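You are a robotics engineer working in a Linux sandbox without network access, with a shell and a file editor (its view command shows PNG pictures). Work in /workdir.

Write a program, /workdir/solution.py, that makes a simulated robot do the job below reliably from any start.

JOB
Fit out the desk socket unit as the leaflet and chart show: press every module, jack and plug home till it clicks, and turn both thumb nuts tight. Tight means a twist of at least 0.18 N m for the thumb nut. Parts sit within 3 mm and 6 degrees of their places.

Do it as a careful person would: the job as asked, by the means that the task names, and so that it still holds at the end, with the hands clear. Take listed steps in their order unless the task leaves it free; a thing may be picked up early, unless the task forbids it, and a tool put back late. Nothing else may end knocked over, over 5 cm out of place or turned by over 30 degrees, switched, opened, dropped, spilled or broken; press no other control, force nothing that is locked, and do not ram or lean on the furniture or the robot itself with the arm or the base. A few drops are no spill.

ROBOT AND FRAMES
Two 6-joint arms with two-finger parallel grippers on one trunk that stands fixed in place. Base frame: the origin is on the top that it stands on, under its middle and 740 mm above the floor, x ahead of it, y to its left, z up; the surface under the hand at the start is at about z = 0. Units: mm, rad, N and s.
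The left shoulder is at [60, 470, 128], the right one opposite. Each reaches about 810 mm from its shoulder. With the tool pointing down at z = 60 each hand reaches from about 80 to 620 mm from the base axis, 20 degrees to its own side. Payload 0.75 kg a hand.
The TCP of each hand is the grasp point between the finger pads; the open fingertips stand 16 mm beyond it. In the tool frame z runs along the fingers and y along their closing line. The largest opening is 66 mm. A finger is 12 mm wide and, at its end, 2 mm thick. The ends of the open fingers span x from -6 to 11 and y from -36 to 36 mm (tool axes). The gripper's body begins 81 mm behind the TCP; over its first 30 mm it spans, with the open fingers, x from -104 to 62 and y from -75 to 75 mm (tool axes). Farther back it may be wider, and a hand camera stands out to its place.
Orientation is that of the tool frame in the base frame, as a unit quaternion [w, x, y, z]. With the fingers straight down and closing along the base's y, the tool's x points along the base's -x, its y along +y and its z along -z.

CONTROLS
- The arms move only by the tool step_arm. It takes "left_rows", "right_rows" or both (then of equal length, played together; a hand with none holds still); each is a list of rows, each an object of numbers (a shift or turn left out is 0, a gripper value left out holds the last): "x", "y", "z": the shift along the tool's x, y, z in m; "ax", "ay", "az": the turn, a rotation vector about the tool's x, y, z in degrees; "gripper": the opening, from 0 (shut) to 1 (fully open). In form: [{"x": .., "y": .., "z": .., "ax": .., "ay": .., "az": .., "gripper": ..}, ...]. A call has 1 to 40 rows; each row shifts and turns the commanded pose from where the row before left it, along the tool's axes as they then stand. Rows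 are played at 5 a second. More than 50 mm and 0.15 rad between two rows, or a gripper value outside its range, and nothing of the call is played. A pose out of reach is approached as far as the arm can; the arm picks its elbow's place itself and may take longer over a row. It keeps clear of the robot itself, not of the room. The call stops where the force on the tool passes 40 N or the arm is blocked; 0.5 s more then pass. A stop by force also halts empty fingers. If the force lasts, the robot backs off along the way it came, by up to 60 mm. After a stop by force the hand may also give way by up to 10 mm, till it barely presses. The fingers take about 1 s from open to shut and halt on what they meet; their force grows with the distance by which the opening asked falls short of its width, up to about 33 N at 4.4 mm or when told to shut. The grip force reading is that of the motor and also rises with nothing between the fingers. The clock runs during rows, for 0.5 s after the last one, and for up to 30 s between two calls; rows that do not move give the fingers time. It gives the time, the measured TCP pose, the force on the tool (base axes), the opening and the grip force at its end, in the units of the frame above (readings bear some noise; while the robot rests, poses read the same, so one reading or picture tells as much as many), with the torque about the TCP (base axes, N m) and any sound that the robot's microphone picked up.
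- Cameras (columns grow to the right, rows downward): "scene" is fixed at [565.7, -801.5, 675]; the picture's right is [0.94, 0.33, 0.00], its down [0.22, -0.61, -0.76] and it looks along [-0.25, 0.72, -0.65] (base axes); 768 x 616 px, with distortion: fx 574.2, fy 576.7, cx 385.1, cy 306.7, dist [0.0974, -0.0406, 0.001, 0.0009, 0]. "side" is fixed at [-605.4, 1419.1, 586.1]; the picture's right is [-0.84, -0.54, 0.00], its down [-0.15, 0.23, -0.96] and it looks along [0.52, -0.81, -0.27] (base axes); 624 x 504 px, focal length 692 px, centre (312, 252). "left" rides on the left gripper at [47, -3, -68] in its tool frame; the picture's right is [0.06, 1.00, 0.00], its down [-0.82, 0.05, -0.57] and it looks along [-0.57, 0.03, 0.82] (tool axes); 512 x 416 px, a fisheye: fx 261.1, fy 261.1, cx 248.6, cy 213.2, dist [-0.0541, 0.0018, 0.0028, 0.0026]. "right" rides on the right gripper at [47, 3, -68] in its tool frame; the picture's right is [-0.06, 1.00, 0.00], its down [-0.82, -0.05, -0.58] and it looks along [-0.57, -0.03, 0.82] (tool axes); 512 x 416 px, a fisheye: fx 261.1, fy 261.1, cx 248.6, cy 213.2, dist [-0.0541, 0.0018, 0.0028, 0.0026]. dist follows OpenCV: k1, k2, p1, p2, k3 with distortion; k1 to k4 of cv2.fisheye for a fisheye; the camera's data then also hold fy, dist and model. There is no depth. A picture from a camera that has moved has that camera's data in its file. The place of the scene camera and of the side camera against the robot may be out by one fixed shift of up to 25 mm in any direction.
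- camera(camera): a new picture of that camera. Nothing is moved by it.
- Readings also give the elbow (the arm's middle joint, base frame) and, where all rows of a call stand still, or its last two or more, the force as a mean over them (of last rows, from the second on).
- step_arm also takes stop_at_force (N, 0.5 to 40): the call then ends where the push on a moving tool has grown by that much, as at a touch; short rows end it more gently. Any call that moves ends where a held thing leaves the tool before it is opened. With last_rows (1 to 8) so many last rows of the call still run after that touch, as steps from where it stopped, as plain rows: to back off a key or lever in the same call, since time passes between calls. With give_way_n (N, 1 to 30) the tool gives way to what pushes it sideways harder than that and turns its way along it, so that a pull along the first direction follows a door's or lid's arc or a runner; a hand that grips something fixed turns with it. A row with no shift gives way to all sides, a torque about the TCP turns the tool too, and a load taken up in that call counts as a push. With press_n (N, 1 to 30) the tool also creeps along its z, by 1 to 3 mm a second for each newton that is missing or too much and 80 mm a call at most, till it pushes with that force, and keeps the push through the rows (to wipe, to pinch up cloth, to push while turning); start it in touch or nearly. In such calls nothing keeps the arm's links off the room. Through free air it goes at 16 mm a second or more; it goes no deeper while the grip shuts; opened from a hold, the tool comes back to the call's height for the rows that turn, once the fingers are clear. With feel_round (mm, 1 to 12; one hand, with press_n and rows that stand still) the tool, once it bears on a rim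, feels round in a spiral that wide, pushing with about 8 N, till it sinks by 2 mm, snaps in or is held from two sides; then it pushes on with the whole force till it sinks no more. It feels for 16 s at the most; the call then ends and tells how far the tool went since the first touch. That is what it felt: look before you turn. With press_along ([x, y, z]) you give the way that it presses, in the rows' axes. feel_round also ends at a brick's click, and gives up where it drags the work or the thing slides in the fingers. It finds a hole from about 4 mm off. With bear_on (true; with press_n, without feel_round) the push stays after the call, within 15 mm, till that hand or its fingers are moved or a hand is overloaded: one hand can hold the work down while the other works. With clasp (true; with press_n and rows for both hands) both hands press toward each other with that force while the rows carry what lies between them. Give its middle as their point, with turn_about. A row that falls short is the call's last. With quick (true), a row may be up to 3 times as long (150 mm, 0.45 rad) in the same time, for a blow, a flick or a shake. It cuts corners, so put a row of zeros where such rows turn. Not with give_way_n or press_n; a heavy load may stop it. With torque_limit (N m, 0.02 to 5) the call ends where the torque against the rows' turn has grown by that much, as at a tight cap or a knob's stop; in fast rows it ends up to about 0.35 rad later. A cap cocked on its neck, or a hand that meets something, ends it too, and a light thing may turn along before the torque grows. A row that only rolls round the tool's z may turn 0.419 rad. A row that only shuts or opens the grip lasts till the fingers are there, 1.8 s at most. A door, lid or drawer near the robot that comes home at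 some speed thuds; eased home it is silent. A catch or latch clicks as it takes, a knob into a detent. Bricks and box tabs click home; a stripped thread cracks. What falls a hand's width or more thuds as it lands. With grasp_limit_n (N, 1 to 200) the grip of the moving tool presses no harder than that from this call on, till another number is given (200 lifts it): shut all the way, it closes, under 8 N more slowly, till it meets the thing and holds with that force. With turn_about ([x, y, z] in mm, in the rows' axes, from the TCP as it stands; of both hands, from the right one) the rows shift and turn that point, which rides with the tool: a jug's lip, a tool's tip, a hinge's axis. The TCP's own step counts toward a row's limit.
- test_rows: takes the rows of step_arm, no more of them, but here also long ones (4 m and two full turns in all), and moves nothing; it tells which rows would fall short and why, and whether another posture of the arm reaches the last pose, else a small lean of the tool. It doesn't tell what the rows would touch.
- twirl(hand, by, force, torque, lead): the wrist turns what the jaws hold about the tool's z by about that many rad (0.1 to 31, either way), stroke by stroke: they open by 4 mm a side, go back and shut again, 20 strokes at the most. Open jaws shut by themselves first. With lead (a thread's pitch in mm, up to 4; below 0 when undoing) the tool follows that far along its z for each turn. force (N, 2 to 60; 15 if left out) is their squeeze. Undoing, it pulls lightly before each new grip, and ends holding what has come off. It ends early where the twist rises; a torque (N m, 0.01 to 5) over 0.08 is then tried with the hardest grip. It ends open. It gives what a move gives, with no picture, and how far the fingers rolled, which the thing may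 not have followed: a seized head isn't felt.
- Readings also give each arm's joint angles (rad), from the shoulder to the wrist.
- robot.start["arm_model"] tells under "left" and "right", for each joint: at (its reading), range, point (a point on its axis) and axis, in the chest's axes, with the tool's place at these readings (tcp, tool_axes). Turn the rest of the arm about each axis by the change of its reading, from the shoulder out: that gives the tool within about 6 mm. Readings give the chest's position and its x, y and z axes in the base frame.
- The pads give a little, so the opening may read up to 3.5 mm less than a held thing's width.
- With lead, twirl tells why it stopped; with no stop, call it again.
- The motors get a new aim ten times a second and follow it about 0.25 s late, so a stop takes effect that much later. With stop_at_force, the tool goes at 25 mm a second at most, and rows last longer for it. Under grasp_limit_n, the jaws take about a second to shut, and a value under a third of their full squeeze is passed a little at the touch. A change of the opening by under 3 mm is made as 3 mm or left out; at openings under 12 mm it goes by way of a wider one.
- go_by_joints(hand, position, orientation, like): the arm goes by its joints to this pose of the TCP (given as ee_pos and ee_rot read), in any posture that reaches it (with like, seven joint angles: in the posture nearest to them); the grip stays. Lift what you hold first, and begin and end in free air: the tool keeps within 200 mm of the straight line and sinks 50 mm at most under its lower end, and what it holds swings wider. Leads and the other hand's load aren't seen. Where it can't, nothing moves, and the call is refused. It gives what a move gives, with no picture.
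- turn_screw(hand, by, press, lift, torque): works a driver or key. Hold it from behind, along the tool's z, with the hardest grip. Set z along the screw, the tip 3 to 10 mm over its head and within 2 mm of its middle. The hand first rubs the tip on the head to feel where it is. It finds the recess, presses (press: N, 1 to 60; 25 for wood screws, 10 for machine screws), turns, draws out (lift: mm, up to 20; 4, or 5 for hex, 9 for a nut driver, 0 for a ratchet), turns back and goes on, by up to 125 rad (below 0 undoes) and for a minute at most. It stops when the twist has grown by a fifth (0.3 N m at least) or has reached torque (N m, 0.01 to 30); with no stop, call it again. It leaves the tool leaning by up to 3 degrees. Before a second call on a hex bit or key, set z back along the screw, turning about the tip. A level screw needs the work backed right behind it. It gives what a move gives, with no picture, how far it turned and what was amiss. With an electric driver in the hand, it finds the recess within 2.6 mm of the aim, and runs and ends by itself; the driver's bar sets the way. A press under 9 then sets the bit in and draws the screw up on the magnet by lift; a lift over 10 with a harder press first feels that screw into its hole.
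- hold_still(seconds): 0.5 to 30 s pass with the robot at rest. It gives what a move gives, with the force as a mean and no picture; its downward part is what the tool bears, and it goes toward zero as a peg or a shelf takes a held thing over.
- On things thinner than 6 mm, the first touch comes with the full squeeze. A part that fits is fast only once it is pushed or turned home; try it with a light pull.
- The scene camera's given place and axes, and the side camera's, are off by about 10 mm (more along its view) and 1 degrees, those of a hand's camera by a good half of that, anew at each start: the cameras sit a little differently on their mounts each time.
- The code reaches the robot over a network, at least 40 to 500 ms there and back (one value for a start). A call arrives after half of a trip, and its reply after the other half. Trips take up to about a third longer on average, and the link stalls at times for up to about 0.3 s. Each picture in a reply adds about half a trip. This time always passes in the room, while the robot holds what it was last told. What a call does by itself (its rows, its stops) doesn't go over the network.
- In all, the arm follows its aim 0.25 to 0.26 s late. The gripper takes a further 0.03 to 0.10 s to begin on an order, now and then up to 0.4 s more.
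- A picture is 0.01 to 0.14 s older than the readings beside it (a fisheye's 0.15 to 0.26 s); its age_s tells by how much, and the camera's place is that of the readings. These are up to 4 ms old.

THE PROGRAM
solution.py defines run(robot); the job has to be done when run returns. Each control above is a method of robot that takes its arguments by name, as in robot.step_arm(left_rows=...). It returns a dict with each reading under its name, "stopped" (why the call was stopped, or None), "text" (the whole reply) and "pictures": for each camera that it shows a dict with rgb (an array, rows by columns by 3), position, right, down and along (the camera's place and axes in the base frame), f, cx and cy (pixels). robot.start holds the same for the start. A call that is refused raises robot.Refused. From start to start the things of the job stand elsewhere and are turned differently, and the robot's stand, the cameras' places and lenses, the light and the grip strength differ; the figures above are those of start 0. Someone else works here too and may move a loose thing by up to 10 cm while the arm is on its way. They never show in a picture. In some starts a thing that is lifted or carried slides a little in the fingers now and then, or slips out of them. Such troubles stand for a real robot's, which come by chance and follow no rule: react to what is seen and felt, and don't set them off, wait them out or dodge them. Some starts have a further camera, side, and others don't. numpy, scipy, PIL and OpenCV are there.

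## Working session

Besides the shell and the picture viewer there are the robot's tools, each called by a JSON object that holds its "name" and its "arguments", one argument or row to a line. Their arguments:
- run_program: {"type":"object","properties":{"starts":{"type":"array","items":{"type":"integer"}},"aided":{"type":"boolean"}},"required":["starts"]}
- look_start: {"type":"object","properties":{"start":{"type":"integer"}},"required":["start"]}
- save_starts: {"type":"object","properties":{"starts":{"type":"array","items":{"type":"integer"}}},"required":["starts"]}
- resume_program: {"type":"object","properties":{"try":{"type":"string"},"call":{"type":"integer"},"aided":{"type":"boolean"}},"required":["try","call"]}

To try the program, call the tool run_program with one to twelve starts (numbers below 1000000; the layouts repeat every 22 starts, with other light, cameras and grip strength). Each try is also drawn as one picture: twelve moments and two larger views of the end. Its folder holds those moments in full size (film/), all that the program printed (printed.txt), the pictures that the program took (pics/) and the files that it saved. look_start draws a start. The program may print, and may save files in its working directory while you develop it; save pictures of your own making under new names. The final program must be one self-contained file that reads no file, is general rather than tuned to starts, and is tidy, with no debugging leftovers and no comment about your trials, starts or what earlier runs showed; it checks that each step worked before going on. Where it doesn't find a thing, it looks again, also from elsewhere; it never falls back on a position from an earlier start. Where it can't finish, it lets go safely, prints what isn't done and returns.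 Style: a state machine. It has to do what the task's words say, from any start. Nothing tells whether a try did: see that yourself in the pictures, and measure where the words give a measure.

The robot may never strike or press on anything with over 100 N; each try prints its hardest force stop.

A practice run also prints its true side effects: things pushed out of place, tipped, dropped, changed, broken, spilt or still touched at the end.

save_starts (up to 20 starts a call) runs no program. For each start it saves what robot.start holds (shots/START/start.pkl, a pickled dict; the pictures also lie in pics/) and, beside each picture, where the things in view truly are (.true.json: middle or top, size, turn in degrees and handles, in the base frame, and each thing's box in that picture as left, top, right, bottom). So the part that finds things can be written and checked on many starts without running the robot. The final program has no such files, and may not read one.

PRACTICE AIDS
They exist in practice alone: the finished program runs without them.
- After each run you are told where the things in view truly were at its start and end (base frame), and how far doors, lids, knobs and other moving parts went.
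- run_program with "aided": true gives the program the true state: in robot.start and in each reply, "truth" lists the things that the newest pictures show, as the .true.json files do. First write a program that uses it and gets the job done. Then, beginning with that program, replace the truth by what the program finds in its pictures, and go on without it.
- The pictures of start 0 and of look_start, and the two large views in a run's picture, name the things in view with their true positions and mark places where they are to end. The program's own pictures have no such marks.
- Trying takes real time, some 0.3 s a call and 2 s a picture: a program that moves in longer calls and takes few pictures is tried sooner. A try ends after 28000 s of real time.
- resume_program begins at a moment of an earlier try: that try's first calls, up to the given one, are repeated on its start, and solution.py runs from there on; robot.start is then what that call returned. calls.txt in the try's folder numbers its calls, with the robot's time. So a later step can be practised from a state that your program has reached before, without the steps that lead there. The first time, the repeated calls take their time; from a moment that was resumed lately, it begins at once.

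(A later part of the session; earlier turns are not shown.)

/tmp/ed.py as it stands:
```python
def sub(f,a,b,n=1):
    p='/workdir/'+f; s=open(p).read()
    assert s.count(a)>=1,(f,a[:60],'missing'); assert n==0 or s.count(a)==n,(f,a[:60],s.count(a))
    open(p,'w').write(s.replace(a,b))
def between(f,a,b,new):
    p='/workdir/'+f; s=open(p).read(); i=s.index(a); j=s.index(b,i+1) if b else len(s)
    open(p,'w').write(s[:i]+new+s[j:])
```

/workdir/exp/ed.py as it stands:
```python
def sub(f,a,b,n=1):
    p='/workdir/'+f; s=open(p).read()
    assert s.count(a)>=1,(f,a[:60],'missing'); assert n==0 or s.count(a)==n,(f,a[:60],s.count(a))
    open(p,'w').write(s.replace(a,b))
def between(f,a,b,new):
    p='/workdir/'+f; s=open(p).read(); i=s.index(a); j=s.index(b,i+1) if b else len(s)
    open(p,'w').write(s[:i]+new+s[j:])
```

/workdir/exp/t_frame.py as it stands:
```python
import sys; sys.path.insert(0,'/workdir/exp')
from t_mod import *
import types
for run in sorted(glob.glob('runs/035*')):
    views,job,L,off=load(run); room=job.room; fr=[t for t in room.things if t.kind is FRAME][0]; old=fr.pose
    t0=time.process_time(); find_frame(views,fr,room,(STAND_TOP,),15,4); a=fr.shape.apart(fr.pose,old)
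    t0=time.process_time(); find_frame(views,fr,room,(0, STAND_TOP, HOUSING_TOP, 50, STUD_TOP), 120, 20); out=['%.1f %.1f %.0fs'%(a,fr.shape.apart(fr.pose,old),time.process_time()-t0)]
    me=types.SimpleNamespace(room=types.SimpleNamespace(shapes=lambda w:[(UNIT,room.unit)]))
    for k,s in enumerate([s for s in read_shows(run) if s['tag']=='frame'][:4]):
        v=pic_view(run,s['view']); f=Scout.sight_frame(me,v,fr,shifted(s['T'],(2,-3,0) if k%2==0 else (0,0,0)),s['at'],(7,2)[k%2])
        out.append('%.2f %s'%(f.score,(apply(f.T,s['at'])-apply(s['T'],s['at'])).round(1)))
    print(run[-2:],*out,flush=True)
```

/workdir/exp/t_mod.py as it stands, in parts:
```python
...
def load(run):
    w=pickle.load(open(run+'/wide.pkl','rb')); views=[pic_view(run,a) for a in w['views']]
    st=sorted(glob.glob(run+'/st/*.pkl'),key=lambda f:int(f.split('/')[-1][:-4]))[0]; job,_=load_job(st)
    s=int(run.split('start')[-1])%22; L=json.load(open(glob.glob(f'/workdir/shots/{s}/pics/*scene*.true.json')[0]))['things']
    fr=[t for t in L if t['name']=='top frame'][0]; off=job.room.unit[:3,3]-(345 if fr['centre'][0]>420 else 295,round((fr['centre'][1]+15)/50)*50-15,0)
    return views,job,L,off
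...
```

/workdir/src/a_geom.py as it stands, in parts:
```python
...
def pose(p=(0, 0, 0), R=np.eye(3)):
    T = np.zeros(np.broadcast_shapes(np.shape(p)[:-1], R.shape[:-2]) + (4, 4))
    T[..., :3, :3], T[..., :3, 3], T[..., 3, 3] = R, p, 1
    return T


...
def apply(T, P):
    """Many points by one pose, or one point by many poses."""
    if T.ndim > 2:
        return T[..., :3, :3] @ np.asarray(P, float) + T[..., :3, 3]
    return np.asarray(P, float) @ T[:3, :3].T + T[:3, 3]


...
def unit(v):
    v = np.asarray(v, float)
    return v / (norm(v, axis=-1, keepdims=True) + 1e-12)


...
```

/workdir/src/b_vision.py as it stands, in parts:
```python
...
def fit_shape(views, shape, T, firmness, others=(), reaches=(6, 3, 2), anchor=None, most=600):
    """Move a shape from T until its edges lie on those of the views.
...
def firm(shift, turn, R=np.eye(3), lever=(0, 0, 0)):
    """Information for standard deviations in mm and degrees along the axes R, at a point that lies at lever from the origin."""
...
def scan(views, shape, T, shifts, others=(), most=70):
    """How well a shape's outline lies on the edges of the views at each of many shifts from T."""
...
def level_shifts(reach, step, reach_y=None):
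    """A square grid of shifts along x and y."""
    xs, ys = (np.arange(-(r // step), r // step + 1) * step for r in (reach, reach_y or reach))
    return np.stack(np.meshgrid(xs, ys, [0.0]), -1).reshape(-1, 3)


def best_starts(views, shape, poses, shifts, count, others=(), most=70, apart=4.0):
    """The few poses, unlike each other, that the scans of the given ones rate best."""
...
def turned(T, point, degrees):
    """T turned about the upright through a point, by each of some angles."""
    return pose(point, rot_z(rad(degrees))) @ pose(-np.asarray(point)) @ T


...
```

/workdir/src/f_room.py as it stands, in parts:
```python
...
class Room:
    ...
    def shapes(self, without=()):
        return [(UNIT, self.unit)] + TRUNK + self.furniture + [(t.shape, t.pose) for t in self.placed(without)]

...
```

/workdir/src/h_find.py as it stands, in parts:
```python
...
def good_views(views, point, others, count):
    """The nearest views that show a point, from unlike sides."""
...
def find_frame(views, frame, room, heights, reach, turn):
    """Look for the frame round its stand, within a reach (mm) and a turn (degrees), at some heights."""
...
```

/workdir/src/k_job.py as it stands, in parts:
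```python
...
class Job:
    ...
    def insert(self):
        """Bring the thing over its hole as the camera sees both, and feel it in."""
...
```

```bash
cd /workdir; cat src/h_find.py
```

```text
# ---------------------------------------------------------------- finding things in pictures

GRID = 4.0
GROUND = np.stack(np.meshgrid(np.arange(-70, 640, GRID), np.arange(-660, 661, GRID), [0.0], indexing="ij"), -1)[:, :, 0]


def terrain(points, shapes):
    """The height of what is known under points of the table."""
    height = np.zeros(points.shape[:-1])
    for shape, T in shapes:
        if T[2, 2] > 0.99:
            local = apply(inv(T), points)[..., :2]
            for lo, hi in shape.boxes:
                inside = ((local > lo[:2]) & (local < hi[:2])).all(-1)
                height[inside] = np.maximum(height[inside], T[2, 3] + hi[2])
    return height


def shown(view, points, others):
    """Which points the view shows."""
    out = view.is_free(view.project(points))
    out[out] = ~hidden(view, points[out], others)
    return out


def read_table(view, room):
    """Note the table's tint in a view: all colours are told against it."""
    points = level_shifts(220, 12, 480) + (230, 0, 1)
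    points = points[norm(points - view.T[:3, 3], axis=1) < 380]
    points = points[shown(view, points, room.shapes())]
    if len(points) > 40:
        room.table_tints[view.hand] = np.median(tints(view, view.project(points)), 0)
    view.table = room.table_tints[view.hand]


def good_views(views, point, others, count):
    """The nearest views that show a point, from unlike sides."""
    around = point + np.array([(0, 0, 0), (9, 0, 3), (-9, 0, 3), (0, 9, 3), (0, -9, 3)])
    costs = {}
    for view in views:
        if norm(view.T[:3, 3] - point) < 420:
            share = shown(view, around, others).mean()
            if share > 0.3:
                costs[view] = norm(view.T[:3, 3] - point) / share ** 0.7 * (1 + (norm(view.project(point) - view.centre) / 330) ** 4)
    chosen = []
    while costs and len(chosen) < count:
        chosen.append(min(costs, key=costs.get))
        side = unit(chosen[-1].T[:3, 3] - point)
        costs = {v: c * (1 + 0.3 * math.exp(-(angle_to(unit(v.T[:3, 3] - point), side) / 25) ** 2))
                 for v, c in costs.items() if v is not chosen[-1]}
    return chosen


class Votes:
    """Over the table: how much the views agree that there is something of each colour at a height above what is known."""

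    def __init__(self, views, others, unit_pose, height):
        self.ground = terrain(GROUND, others)
        points = GROUND + EZ * (self.ground[..., None] + height)
        self.maps = {name: np.zeros(self.ground.shape) for name in COLOURS}
        total = np.full(self.ground.shape, 0.05)
        for view in views:
            distance = norm(points - view.T[:3, 3], axis=2)
            seen = distance < 420
            seen[seen] = shown(view, points[seen], others)
            weight = (250 / np.maximum(distance[seen], 150)) ** 3
            total[seen] += weight
            for name, share in colour_shares(view, view.project(points[seen])).items():
                self.maps[name][seen] += share * weight
        local = apply(inv(unit_pose), GROUND)[..., :2]
        open_table = ((local > TABLE[0]) & (local < TABLE[1])).all(-1) & (terrain(GROUND, TRUNK) == 0)
        for name in self.maps:
            self.maps[name] *= open_table / total

    def spots(self, colours, size, count, taken):
        """The likeliest places, apart from those taken, for a thing of some colours and about a size: points on what it would lie on."""
        votes = sum(self.maps[colour] * np.where(self.ground > 0, 0.5 if colour in NEUTRAL else 1, 1) for colour in colours)
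        for shape, T in taken:
            hull = cv2.convexHull(np.round((apply(T, shape.corners)[:, 1::-1] - GROUND[0, 0, 1::-1]) / GRID).astype(np.int32))
            cv2.fillConvexPoly(votes, hull, 0)
            cv2.polylines(votes, [hull], True, 0, 3)
        inner = cv2.GaussianBlur(votes, (0, 0), size / 4 / GRID)
        rating = inner - 0.9 * cv2.GaussianBlur(votes, (0, 0), size / 1.3 / GRID)
        peaks = np.argwhere((rating == cv2.dilate(rating, np.ones((7, 7)))) & (rating > 0.07))
        peaks = peaks[np.argsort(-rating[tuple(peaks.T)])][:count]
        return [GROUND[i, j] + EZ * np.median(self.ground[max(i - 1, 0):i + 2, max(j - 1, 0):j + 2]) for i, j in peaks]


def face_marks(view, shape, points, plain):
    """How much points of a module's face, against those that are plain, look like its marks, and like marks of another kind."""
    tint = tints(view, view.project(points))
    off = tint - np.median(tint[plain], 0)
    red = np.clip((off[:, 0] - 0.2) / 0.15, 0, 1)
    dark = np.clip((-off[:, 2] - 0.25) / 0.15, 0, 1) * (1 - red)
    return (red, dark) if shape.rocker else (dark, red)


def crosswise(view, thing, T):
    """Whether a module shows its marks a quarter turn from the way that they would lie at T."""
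    if thing.kind is not MODULE or thing.turns == 4 or angle_to(unit(view.T[:3, 3] - apply(T, EZ * 42)), T[:3, 2]) > 50:
        return False
    marked, grid = thing.shape.faces[0][2], level_shifts(17, 1)
    grid = grid[norm(grid, axis=1) < 17]
    points = apply(T, grid + EZ * marked[0, 2])
    seen = shown(view, points, [])
    marks = face_marks(view, thing.shape, points, norm(grid, axis=1) > 14)[0] * seen
    if seen.mean() < 0.8 or marks.sum() < 20:
        return False
    return np.cov(grid.T, aweights=marks).diagonal() @ (1, -1, 0) / (marked.var(0) @ (1, -1, 0)) < -0.45


def face_error(view, shape, T, others):
    """How unlike a module's upper face is to what the view shows, and how much the view counts.

    Marks where it should be plain count in full; a hole that is not dark counts less, as light may fall into it."""
    normal, plain, marked = max(shape.faces, key=lambda face: T[2, :3] @ face[0])
    plain, marked = apply(T, plain), apply(T, marked)
    squareness = T[:3, :3] @ normal @ unit(view.T[:3, 3] - plain.mean(0))
    points = np.concatenate([plain, marked])
    seen = shown(view, points, others)
    if squareness < 0.5 or seen.mean() < 0.7:
        return 0.0, 0.0
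    marked = np.flatnonzero(seen) >= len(plain)
    wanted, unwanted = face_marks(view, shape, points[seen], ~marked)
    missing = max(0.6 - wanted[marked].mean(), 0) if marked.any() else 0
    return (unwanted + wanted * ~marked).mean() + missing / 6, squareness ** 8


def merit_of(views, thing, T, others):
    """How well a thing at T explains the views (0 to 1): by its edges, its colour inside and not outside, and its face."""
    shape, merits, weights, faces = thing.shape, [0.0], [3.0], [(0.0, 0.01)]
    for view in views:
        own = fit_shape([view], shape, T, firm(0.7, 0.2), others, reaches=(3,), most=200)
        inner = apply(own.T, shape.inner)
        inner = view.project(inner[shown(view, inner, others)])
        if own.seen < 8 or len(inner) < 10:
            continue
        outline = view.project(apply(own.T, shape.corners))
        ways = rot_z(circle_steps(10))[:, :2, 0]
        ring = outline[(outline @ ways.T).argmax(0)] + 3.5 * ways
        ring = np.concatenate([ring * k + np.roll(ring, 1, 0) * (1 - k) for k in (0.2, 0.5, 0.8)])
        shares, outside = colour_shares(view, inner), colour_shares(view, ring)[thing.colour]
        inside = shares[thing.colour] + shape.rocker * shares["red"]
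        merits.append(0.5 * own.score + 0.5 * min(inside.mean() / 0.6, 1) - 0.25 * (outside * view.is_free(ring)).mean())
        weights.append(own.seen)
        if shape.faces:
            faces.append(face_error(view, shape, own.T, others))
    errors, counts = np.transpose(faces)
    return np.average(merits, weights=weights) - 1.5 * np.average(errors, weights=counts)


def settle(views, thing, starts, others):
    """Fit a thing from several starts, as it rests there or, where several views clearly tell so, as leaning or propped up.

    Sets the fit's merit."""
    fits, shape, reaches = [], thing.shape, (6, 4, 2.5)
    for start in starts:
        lever, lowest = start[:3, :3] @ shape.middle, apply(start, shape.corners)[:, 2].min()
        fit = level = fit_shape(views, shape, start, firm((5, 5, 0.3), (0.5, 0.5, 10), lever=lever), others, reaches, most=200)
        if len(views) > 1:
            free = fit_shape(views, shape, level.T, firm(4, 9, lever=lever), others, reaches, start, most=200)
            if (free.score > level.score + 0.04 and (angle_to(free.T[2, :3], start[2, :3]) > 4 or lowest > 3)
                    and apply(free.T, shape.corners)[:, 2].min() > min(lowest - 1.5, 2.5)):
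                fit = free
        fit.merit = merit_of(views, thing, fit.T, others) - 0.02 * (fit is not level)
        fits.append(fit)
    return max(fits, key=lambda fit: fit.merit)


def fit_in_hole(views, thing, bottom, heights, others):
    """Fit a thing that stands in a hole, at one of some heights over the pose bottom or near the first. Sets the fit's merit."""
    poses = shifted(bottom, np.outer(heights, EZ))
    starts = [poses[0]] + best_starts(views, thing.shape, poses, level_shifts(0.5, 0.5), 3, others, 150, 2)
    fits = [fit_shape(views, thing.shape, T, firm((0.4, 0.4, 0.3 + 1.7 * (len(poses) > 1)), 1.2), others, (4, 3, 2), most=300) for T in starts]
    for fit in fits:
        fit.merit = merit_of(views, thing, fit.T, others)
    return max(fits, key=lambda fit: fit.merit + fit.score + 0.04 * (fit is fits[0]))


SURE, CREDIBLE, LIKELY = 0.7, 0.62, 0.5
LEANS = [np.eye(3)] + [tipped(axis, degrees) for axis in (0, 1) for degrees in (-12, 12)]


def colour_heart(views, thing, spot, others):
    """The middle of the space near a spot that the views agree to have a thing's colour, or None."""
    points = (level_shifts(thing.shape.radius + 6, 3)[:, None] + np.outer(np.arange(0, spot[2] + 50, 3), EZ)).reshape(-1, 3) + spot * (1, 1, 0)
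    seen = np.array([shown(view, points, others) for view in views])
    shares = np.array([colour_shares(view, view.project(points))[thing.colour] for view in views])
    inside = (np.where(seen, shares, 1).min(0) > 0.4) & (seen.sum(0) > 1)
    return points[inside].mean(0) if inside.sum() > 15 else None


def fit_rests(views, thing, rests, leans, place, shifts, others):
    """The best fit of a thing in some ways of lying, in any direction. place gives the pose to search from for each orientation."""
    best, shape = Fit(None), thing.shape
    for R in rests:
        span = 360 / thing.turns if abs(R[2, 2]) > 0.99 else 360
        poses = [place(yaw @ lean @ R) for yaw in rot_z(rad(np.arange(0, span, 12.0))) for lean in leans]
        fit = settle(views, thing, best_starts(views[:3], shape, poses, shifts, 3 if len(rests) == 1 else 5, others, 100), others)
        if shape.faces and fit.merit > 0:
            fit = max(fit, settle(views, thing, [fit.T @ QUARTER_TURN], others), key=lambda f: f.merit)
        fit.merit -= (0.1 if shape.faces else 0.02) * (R is not thing.kind.rests[0])
        best = max(best, fit, key=lambda f: f.merit)
    return best


def examine(views, thing, spot, others, usual):
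    """The best fit of a thing about a spot: lying in its usual way; else in any other, or propped up at any height."""
    views, shape, rests = good_views(views, spot + EZ * 12, others, 4), thing.shape, thing.kind.rests
    others = [(s, T) for s, T in others if norm(apply(T, s.middle) - spot) < s.radius + 130]
    key = (usual, *np.round(spot / 10), *(view.number for view in views[:2]))
    if key in thing.examined or not views:
        return Fit(None)
    thing.examined.add(key)
    best = fit_rests(views, thing, rests[:1] if usual else rests, LEANS[:1] if usual or shape.faces else LEANS,
                     lambda R: shifted(thing.resting(R), spot), level_shifts(8 + shape.radius / 6, 2.5), others)
    cluttered = np.ptp(terrain(level_shifts(shape.radius, 4) + spot, others)) > 0
    heart = None if usual or best.merit > SURE or not cluttered else colour_heart(views, thing, spot, others)
    if heart is not None:
        line = unit(sum(unit(view.T[:3, 3] - heart) for view in views[:3]))
        shifts = (level_shifts(5, 2.5)[:, None] + np.outer(np.arange(-10, 11, 4), line)).reshape(-1, 3)
        propped = fit_rests(views, thing, rests, LEANS, lambda R: pose(heart - R @ shape.middle, R), shifts, others)
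        propped.merit -= 0.02
        best = max(best, propped, key=lambda f: f.merit)
    return best


def find_in_holes(views, thing, room, usual):
    """Look for a thing in its slot of the rack, where a tall one may also lean, and in its seat if it has been there."""
    others = room.shapes([thing])
    holes = [(room.unit @ thing.slot, [0])] if thing.slot is not None else []
    holes += [(room.seats(thing)[0], thing.heights)] if thing.offered else []
    for bottom, heights in holes:
        near = good_views(views, apply(bottom, thing.shape.middle), others, 4)
        fit = fit_in_hole(near, thing, bottom, heights, others)
        if fit.merit > CREDIBLE and thing.merit < SURE:
            thing.pose, thing.merit, thing.entered = fit.T, max(fit.merit, SURE), len(heights) > 1
        elif len(heights) == 1 and near and not usual and thing.pose is None and thing.kind is not JACK:
            mouth, leans = lifted(bottom, thing.kind.depth + 2), [tipped(axis, degrees) for axis in (0, 1) for degrees in (-24, -16, -8, 8, 16, 24)]
            poses = [mouth @ pose(R=lean) @ pose(-EZ * thing.kind.depth) for lean in leans]
            fit = settle(near, thing, best_starts(near, thing.shape, poses, level_shifts(3, 1.5), 3, others, 100), others)
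            if fit.merit > CREDIBLE:
                thing.pose, thing.merit = fit.T, fit.merit


def rating(fit, thing):
    """(merit, pose, thing), with less merit near places where the fingers have shut on nothing."""
    misses = sum(norm(apply(fit.T, thing.shape.middle) - point) < 40 for point in thing.empty_places)
    return max(fit.merit - 0.12 * misses, LIKELY), fit.T, thing


def find_things(views, things, room, usual, hints=()):
    """Give a pose to those of the things that the views show, where that is better than the one they have."""
    fixed, votes = room.shapes([t for t in room.things if not (t.home or t.kind is FRAME)]), {}
    for thing in things:
        find_in_holes(views, thing, room, usual)
    for large, colour in itertools.product((True, False), COLOURS):
        group = [t for t in things if t.merit < SURE and t.colour == colour and bool(t.shape.faces) == large]
        if not group:
            continue
        if large not in votes:
            votes[large] = Votes(views, fixed, room.unit, 36 if large else 6)
        taken = [(t.shape, t.pose) for t in room.placed(group) if t.kind is not FRAME and (not t.home or t.colour == colour not in NEUTRAL)]
        colours = [colour] + ["red"] * any(t.shape.rocker for t in group)
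        spots = votes[large].spots(colours, 45 if large else min(t.shape.radius for t in group) * 1.2, len(group) + 3, taken)
        others = room.shapes(group)
        known = [(t.former_pose if t.pose is None else t.pose, t) for t in group]
        fits = [(settle(good_views(views, apply(T, t.shape.middle), others, 4), t, [T], others), t) for T, t in known if T is not None]
        rated = [rating(fit, t) for fit, t in fits if fit.merit > LIKELY]
        for spot, as_usual in [(spot, True) for spot in hints if not large] + [(spot, usual) for spot in spots]:
            if sum(merit > SURE for merit, _, _ in share_out(rated)) == len(group):
                break
            fits = [(examine(views, t, spot, others, as_usual), t) for t in group]
            rated += [rating(fit, t) for fit, t in fits if fit.merit > LIKELY]
        for thing in group:
            thing.pose, thing.merit = None, 0.0
        for merit, T, thing in share_out(rated):
            thing.pose, thing.merit = T, merit


def share_out(rated):
    """Of (merit, pose, thing), the best, with no thing twice and no two in one place."""
    kept = []
    for merit, T, thing in sorted(rated, key=lambda r: -r[0] - r[2].shape.radius / 300):
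        middle = apply(T, thing.shape.middle)
        if all(thing is not t and norm(middle - apply(S, t.shape.middle)) > 0.5 * (t.shape.radius + thing.shape.radius) for _, S, t in kept):
            kept.append((merit, T, thing))
    return kept


def find_boards(views, room):
    """The two boards that lean behind the frame."""
    room.furniture = []
    for shape, y in BOARDS:
        T = room.unit @ pose((190, y, 1), rot_y(-BOARD_LEAN))
        near = [v for v in views if shown(v, apply(T, shape.points), room.shapes()).mean() > 0.35]
        near = sorted(near, key=lambda v: norm(v.T[:3, 3] - T[:3, 3]))[:5]
        starts = best_starts(near, shape, turned(T, T[:3, 3], np.arange(-14, 15, 2)), level_shifts(60, 4), 8, room.shapes(), 60, 12)
        fit = best_fit(near, shape, starts, firm((10, 10, 1), (0.5, 2, 4)), room.shapes(), reaches=(8, 5, 3), most=150)
        room.furniture.append((shape, fit.T if fit.score > 0.4 else shifted(T, -40 * EX)))
        log("board %.2f" % fit.score)


def find_frame(views, frame, room, heights, reach, turn):
    """Look for the frame round its stand, within a reach (mm) and a turn (degrees), at some heights."""
    frame.pose, others, fits = None, room.shapes([frame]), []
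    near = [v for y in (-140, 140) for v in good_views(views, apply(room.unit, (FRAME_X - reach / 2, y, 40)), others, 2)]
    for height in heights:
        around = room.unit @ pose((FRAME_X, 0, height))
        starts = best_starts(near, frame.shape, turned(around, around[:3, 3], np.arange(-turn, turn + 1, 2)), level_shifts(reach, 3), 4, others, 90)
        fits += [fit_shape(near, frame.shape, T, firm((8, 8, 4), (3, 3, 3)), others, (8, 5, 3, 2), most=300) for T in starts]
    gaps = clearance(shape_hulls(frame.shape, pose()), np.array([fit.T for fit in fits]), Blocks([(UNIT.boxes[UNIT.boxes[:, 1, 2] < 50], room.unit, 0)]), 1)
    best = max((fit for fit, gap in zip(fits, gaps) if gap > -4), key=lambda fit: fit.score * fit.seen ** 0.2, default=Fit(None))
    log("frame", *["%.2f/%d/%.0f/%.0f" % (fit.score, fit.seen, fit.T[2, 3], gap) for fit, gap in zip(fits, gaps) if fit.score > 0.4])
    if best.score > LIKELY:
        frame.pose, frame.merit = best.T, best.score
        frame.entered = frame.shape.apart(best.T, room.seat_near(frame, best.T)) < 5
```

```bash
cd /workdir; cat > exp/t_frame2.py <<'E'
import sys; sys.path.insert(0,'/workdir/exp')
from t_mod import *
import lib
run=glob.glob('runs/035_start50')[0]
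views,job,L,off=load(run); room=job.room; fr=[t for t in room.things if t.kind is FRAME][0]; old=fr.pose
find_frame.__globals__['log']=print
print(room.unit[:3,3].round(1), old[:3,3].round(1), len(views))
find_frame(views,fr,room,(STAND_TOP,),15,4)
find_frame(views,fr,room,(0, STAND_TOP, HOUSING_TOP, 50, STUD_TOP), 120, 20)
for reach in (15,120):
    near = [v for y in (-140, 140) for v in good_views(views, apply(room.unit, (FRAME_X - reach / 2, y, 40)), room.shapes([fr]), 2)]
    print([(v.number,v.T[:3,3].round(0)) for v in near])
E
python exp/t_frame2.py; grep -n "def best_starts" -A32 src/b_vision.py
```

```text
[344.7 -12.3   0. ] [443.3 -11.9  12.1] 30
frame 0.76/1078/12/0
frame 0.49/944/5/-5 0.43/928/1/-7 0.44/941/3/-6 0.43/945/12/-1 0.44/944/12/-0 0.46/943/12/0 0.45/945/12/0
[(24, array([429., -40., 235.])), (17, array([ 355., -198.,  225.])), (9, array([424.,  33., 235.])), (2, array([358., 174., 225.]))]
[(17, array([ 355., -198.,  225.])), (18, array([386., -27., 197.])), (2, array([358., 174., 225.])), (3, array([389.,   6., 192.]))]
360:def best_starts(views, shape, poses, shifts, count, others=(), most=70, apart=4.0):
361-    """The few poses, unlike each other, that the scans of the given ones rate best."""
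362-    rated = []
363-    for T in poses:
364-        scores = scan(views, shape, T, shifts, others, most)
365-        rated += [(scores[i], shifted(T, shifts[i])) for i in np.argsort(-scores)[:1 + len(shifts) // 100]]
366-    starts = []
367-    for _, T in sorted(rated, key=lambda r: -r[0]):
368-        if len(starts) < count and all(shape.apart(T, S) > apart for S in starts):
369-            starts.append(T)
370-    return starts
371-
372-
373-def best_fit(views, shape, starts, firmness, others=(), **options):
374-    return max((fit_shape(views, shape, T, firmness, others, **options) for T in starts), key=lambda fit: fit.score)
375-
376-
377-def turned(T, point, degrees):
378-    """T turned about the upright through a point, by each of some angles."""
379-    return pose(point, rot_z(rad(degrees))) @ pose(-np.asarray(point)) @ T
380-
381-
382-# ---------------------------------------------------------------- colours
383-
384-# Red less green, blue less green and brightness, in logarithmic tones against the table's: each a mean and a spread.
385-COLOURS = {"table": ((0, 0, -0.1), (0.025, 0.028, 0.35)), "white": ((-0.035, 0.08, 0.12), (0.025, 0.03, 0.25)),
386-           "grey": ((-0.06, 0.125, -0.25), (0.025, 0.03, 0.25)), "red": ((0.66, 0.05, -0.7), (0.18, 0.06, 0.36)),
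387-           "black": ((-0.04, 0.1, -0.95), (0.03, 0.045, 0.35)), "yellow": ((0.135, -0.62, -0.45), (0.06, 0.24, 0.5)),
388-           "orange": ((0.46, -0.35, -0.5), (0.08, 0.16, 0.42)), "green": ((-0.55, -0.26, -0.65), (0.19, 0.12, 0.42)),
389-           "purple": ((0.21, 0.6, -0.55), (0.07, 0.16, 0.42))}
390-NEUTRAL = ("white", "grey", "black")
391-
392-
```

```bash
cd /workdir; cat > exp/t_frame2.py <<'E'
import sys; sys.path.insert(0,'/workdir/exp')
from t_mod import *
import lib
run=glob.glob('runs/035_start50')[0]
views,job,L,off=load(run); room=job.room; fr=[t for t in room.things if t.kind is FRAME][0]; old=fr.pose
others=room.shapes([fr])
near = [v for y in (-140, 140) for v in good_views(views, apply(room.unit, (FRAME_X - 60, y, 40)), others, 2)]
f=fit_shape(near, fr.shape, old, firm((8, 8, 4), (3, 3, 3)), others, (8, 5, 3, 2), most=300); print(f.score,f.seen,f.T[:3,3].round(1))
around = room.unit @ pose((FRAME_X, 0, STAND_TOP))
for T in best_starts(near, fr.shape, turned(around, around[:3, 3], np.arange(-20, 21, 2)), level_shifts(120, 3), 6, others, 90):
    f=fit_shape(near, fr.shape, T, firm((8, 8, 4), (3, 3, 3)), others, (8, 5, 3, 2), most=300); print(T[:3,3].round(1),round(math.degrees(math.atan2(T[1,0],T[0,0])),1),'->',round(f.score,2),f.seen,f.T[:3,3].round(1))
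print(scan(near,fr.shape,old,np.zeros((1,3)),others,90), scan(near,fr.shape,T,np.zeros((1,3)),others,90), math.degrees(math.atan2(old[1,0],old[0,0])))
E
python exp/t_frame2.py; grep -n "^def scan" -A28 src/b_vision.py
```

```text
0.7074116368020283 945.7929053715796 [443.1 -11.8  12.4]
[441.7 -12.1  12. ] 0.2 -> 0.43 945.0338429787765 [441.5 -11.6  12.3]
[438.7 -12.1  12. ] -1.8 -> 0.44 944.7101091914177 [440.6 -11.9  12.3]
[438.7  -9.1  12. ] 0.2 -> 0.46 943.6299357938491 [438.2 -11.8  12.4]
[438.7 -15.1  12. ] 0.2 -> 0.45 945.6165520931864 [438.2 -11.8  12.4]
[441.7 -18.1  12. ] 0.2 -> 0.5 948.795254994723 [443.4 -11.7   7.7]
[441.7  -6.1  12. ] 0.2 -> 0.4 948.9539045661426 [443.   -5.1   8.4]
[0.57] [0.43] -0.4412418537161174
337:def scan(views, shape, T, shifts, others=(), most=70):
338-    """How well a shape's outline lies on the edges of the views at each of many shifts from T."""
339-    scores, total = np.zeros(len(shifts)), 1e-6
340-    for view in views:
341-        maps, index = edge_maps(view), seen_points(view, shape, T, others, most)
342-        P = apply(T, shape.points[index])
343-        along = view.project(P + shape.tangents[index] @ T[:3, :3].T * 0.2) - view.project(P)
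344-        weight = shape.weights[index] * np.minimum(norm(along, axis=1) * 2.5 * shape.pitch, 1.0)
345-        way = np.round(np.arctan2(-along[:, 0], along[:, 1]) / (math.pi / 8)).astype(int) % 8
346-        local, moves = (a.astype(np.float32) for a in (apply(inv(view.T), P), shifts @ view.T[:3, :3]))
347-        for i in range(0, len(shifts), 400):
348-            uv = (view.pixels(local + moves[i:i + 400, None]) / 2 + 0.5).astype(int)
349-            scores[i:i + 400] += maps[way, np.clip(uv[..., 1], 0, maps.shape[1] - 1), np.clip(uv[..., 0], 0, maps.shape[2] - 1)] @ weight
350-        total += 127 * weight.sum()
351-    return scores / total
352-
353-
354-def level_shifts(reach, step, reach_y=None):
355-    """A square grid of shifts along x and y."""
356-    xs, ys = (np.arange(-(r // step), r // step + 1) * step for r in (reach, reach_y or reach))
357-    return np.stack(np.meshgrid(xs, ys, [0.0]), -1).reshape(-1, 3)
358-
359-
360-def best_starts(views, shape, poses, shifts, count, others=(), most=70, apart=4.0):
361-    """The few poses, unlike each other, that the scans of the given ones rate best."""
362-    rated = []
363-    for T in poses:
364-        scores = scan(views, shape, T, shifts, others, most)
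365-        rated += [(scores[i], shifted(T, shifts[i])) for i in np.argsort(-scores)[:1 + len(shifts) // 100]]
```

```bash
cd /workdir; python - <<'E'
import sys; sys.path.insert(0,'exp')
from ed import *
sub('src/h_find.py','''        fits += [fit_shape(near, frame.shape, T, firm((8, 8, 4), (3, 3, 3)), others, (8, 5, 3, 2), most=300) for T in starts]
''','''        finer = [S for T in starts for S in turned(T, T[:3, 3], np.arange(-1, 1.1, 0.5))]
        starts = best_starts(near, frame.shape, finer, level_shifts(5, 1), 2, others, 120) + starts[:2]
        fits += [fit_shape(near, frame.shape, T, firm((8, 8, 4), (3, 3, 3)), others, (8, 5, 3, 2), most=300) for T in starts]
''')
E
python exp/t_frame.py
```

```text
44 0.0 1.1 15s 0.59 [ 0.1 -0.  -0.5] 0.56 [ 0.1 -0.  -0.1] 0.63 [-0.   0.  -0.1] 0.57 [ 0.  -0.   0.1]
46 0.0 2.2 19s 0.66 [0.  0.  0.2] 0.64 [0.  0.  0.1] 0.62 [ 0.1  0.  -0.2] 0.60 [ 0.  0. -0.]
47 0.8 0.2 17s 0.66 [-0.3  0.1  1.6] 0.59 [ 0.  -0.   0.2] 0.63 [ 0.1  0.  -0.3] 0.62 [ 0.1  0.  -0. ]
48 0.0 1.3 18s 0.65 [ 0.  -0.  -0.1] 0.63 [ 0.1 -0.  -0. ] 0.68 [-0. -0.  0.] 0.64 [ 0.  0. -0.]
50 0.2 1.0 14s 0.67 [ 0.  -0.  -0.2] 0.61 [-0.  0.  0.] 0.65 [ 0.   0.  -0.1] 0.62 [0. 0. 0.]
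51 1.0 1.4 15s 0.68 [-0.1  1.3  1.1] 0.68 [ 0.1 -0.   0.2] 0.60 [ 0.1 -0.  -0.2] 0.58 [0. 0. 0.]
52 0.0 0.3 14s 0.65 [-0. -0. -0.] 0.57 [-0.  0.  0.] 0.63 [0.1 0.1 0. ] 0.63 [ 0.1  0.  -0.1]
53 0.0 0.7 15s 0.60 [ 0.1 -0.  -0.5] 0.57 [0.1 0.  0. ] 0.65 [ 0.1  0.  -0.2] 0.61 [ 0.1  0.  -0. ]
54 0.0 1.2 18s 0.66 [ 0.  -0.  -0.1] 0.65 [ 0.1 -0.  -0. ] 0.64 [ 0.   0.  -0.1] 0.64 [ 0. -0.  0.]
55 0.0 1.0 18s 0.64 [ 0.   1.2 -0.3] 0.63 [ 0.1 -0.  -0. ] 0.66 [ 0.   0.  -0.1] 0.60 [ 0. -0.  0.]
61 0.7 1.5 19s 0.61 [ 0.1  0.  -0.1] 0.54 [ 0.  -0.1  0.1] 0.64 [ 0.  -0.   0.1] 0.60 [ 0. -0.  0.]
63 0.0 1.1 22s 0.63 [ 0.  -0.3 -0.3] 0.58 [ 0. -0.  0.] 0.62 [ 0.  0. -0.] 0.60 [ 0. -0.  0.]
```

```bash
cd /workdir; cat exp/t_find.py | head -40; (time python exp/t_find.py 035 all) 2>&1 | tail -20
```

```text
"""offline: find things in the wide views of a batch. args: runprefix [modules|all] [starts]"""
import sys; sys.path.insert(0,'/workdir/exp')
from t_mod import *
want=[int(a) for a in sys.argv[3:]]
for run in sorted(glob.glob('/workdir/runs/'+sys.argv[1]+'*'),key=lambda r:int(r.split('start')[-1])):
    s=int(run.split('start')[-1])
    if want and s not in want: continue
    views,job,L,off=load(run); room=job.room; t0=time.process_time()
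    loose=[t for t in room.things if t.kind is not FRAME]
    for t in loose: t.lose(None)
    if sys.argv[2]=='modules': loose=[t for t in loose if t.kind is MODULE]
    find_things(views,loose,room,True); first={t:t.merit for t in loose}
    find_things(views,[t for t in loose if t.merit<SURE],room,False); out=[]
    for k,th in enumerate(loose):
        if th.pose is None: out.append(th.name+' NONE'); continue
        if th.kind in (NUT,PLUG): out.append('%.2f'%th.merit); continue
        t=L[k+1] if k<7 else min(L,key=lambda t:norm(np.array(t['centre'])+off-th.middle)); d=norm(np.array(t['centre'])+off-th.middle); tilt=angle_to(th.pose[:3,2],EZ)
        dy=(np.degrees(np.arctan2(th.pose[1,0],th.pose[0,0]))-t['yaw']-90+90)%180-90 if k<6 else 0
        out.append('%.2f'%th.merit+(' <%s d%.0f tilt %.0f/%.0f yaw %.0f>'%(th.name,d,tilt,t['tilt'],dy) if d>5 or abs(tilt-t['tilt'])>10 or abs(dy)>6 else ''))
    print(s,' '.join(out),'%.0fs'%(time.process_time()-t0),flush=True)
44 0.75 0.80 0.75 <red socket d6 tilt 0/0 yaw 1> 0.84 0.76 0.85 0.85 0.84 0.83 0.83 0.83 0.78 0.76 0.82 0.78 0.77 0.85 0.72 3s
46 0.85 0.80 0.85 0.80 0.88 0.80 0.76 0.81 0.78 0.82 0.79 0.75 0.84 0.85 0.63 0.80 0.83 0.72 25s
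47 0.86 0.80 0.84 0.83 0.83 0.85 0.80 0.85 0.84 0.82 0.86 0.83 0.84 0.83 0.81 0.81 0.87 0.75 4s
48 0.79 0.81 0.84 0.86 0.78 0.82 0.84 0.86 0.85 0.86 0.82 0.86 0.82 0.82 0.80 0.82 0.90 0.74 4s
50 0.80 0.79 0.81 0.83 0.83 0.80 0.83 0.86 0.84 0.88 0.83 0.85 0.83 0.80 0.83 0.76 0.84 0.71 4s
51 0.84 0.81 0.82 0.86 0.84 0.86 0.84 0.88 0.86 0.84 0.88 0.84 0.88 0.82 0.82 0.80 0.88 0.70 18s
52 0.76 0.76 0.87 0.84 0.85 0.77 0.81 0.89 0.82 0.85 0.82 0.84 0.84 0.86 0.86 0.79 0.86 0.76 4s
53 0.81 0.81 0.87 0.84 0.84 0.84 0.83 0.86 0.88 0.86 0.85 0.84 0.84 0.85 0.84 0.80 0.89 0.74 4s
54 0.85 0.80 0.83 0.86 0.87 0.83 0.88 0.83 0.85 0.84 0.87 0.85 0.82 0.83 0.86 0.76 0.85 0.73 3s
55 0.78 0.82 0.78 0.87 0.84 0.82 0.85 0.85 0.88 0.88 0.87 0.79 0.79 0.82 0.81 0.74 0.87 0.74 3s
61 0.82 0.77 0.81 0.87 0.85 0.85 0.82 0.87 0.88 0.85 0.86 0.82 0.83 0.83 0.77 0.76 0.86 0.72 4s
63 0.77 0.82 0.84 0.84 0.86 0.88 0.84 0.83 0.87 0.85 0.89 0.84 0.83 0.85 0.77 0.81 0.90 0.72 3s

real	1m39.107s
user	1m37.465s
sys	0m0.629s
```

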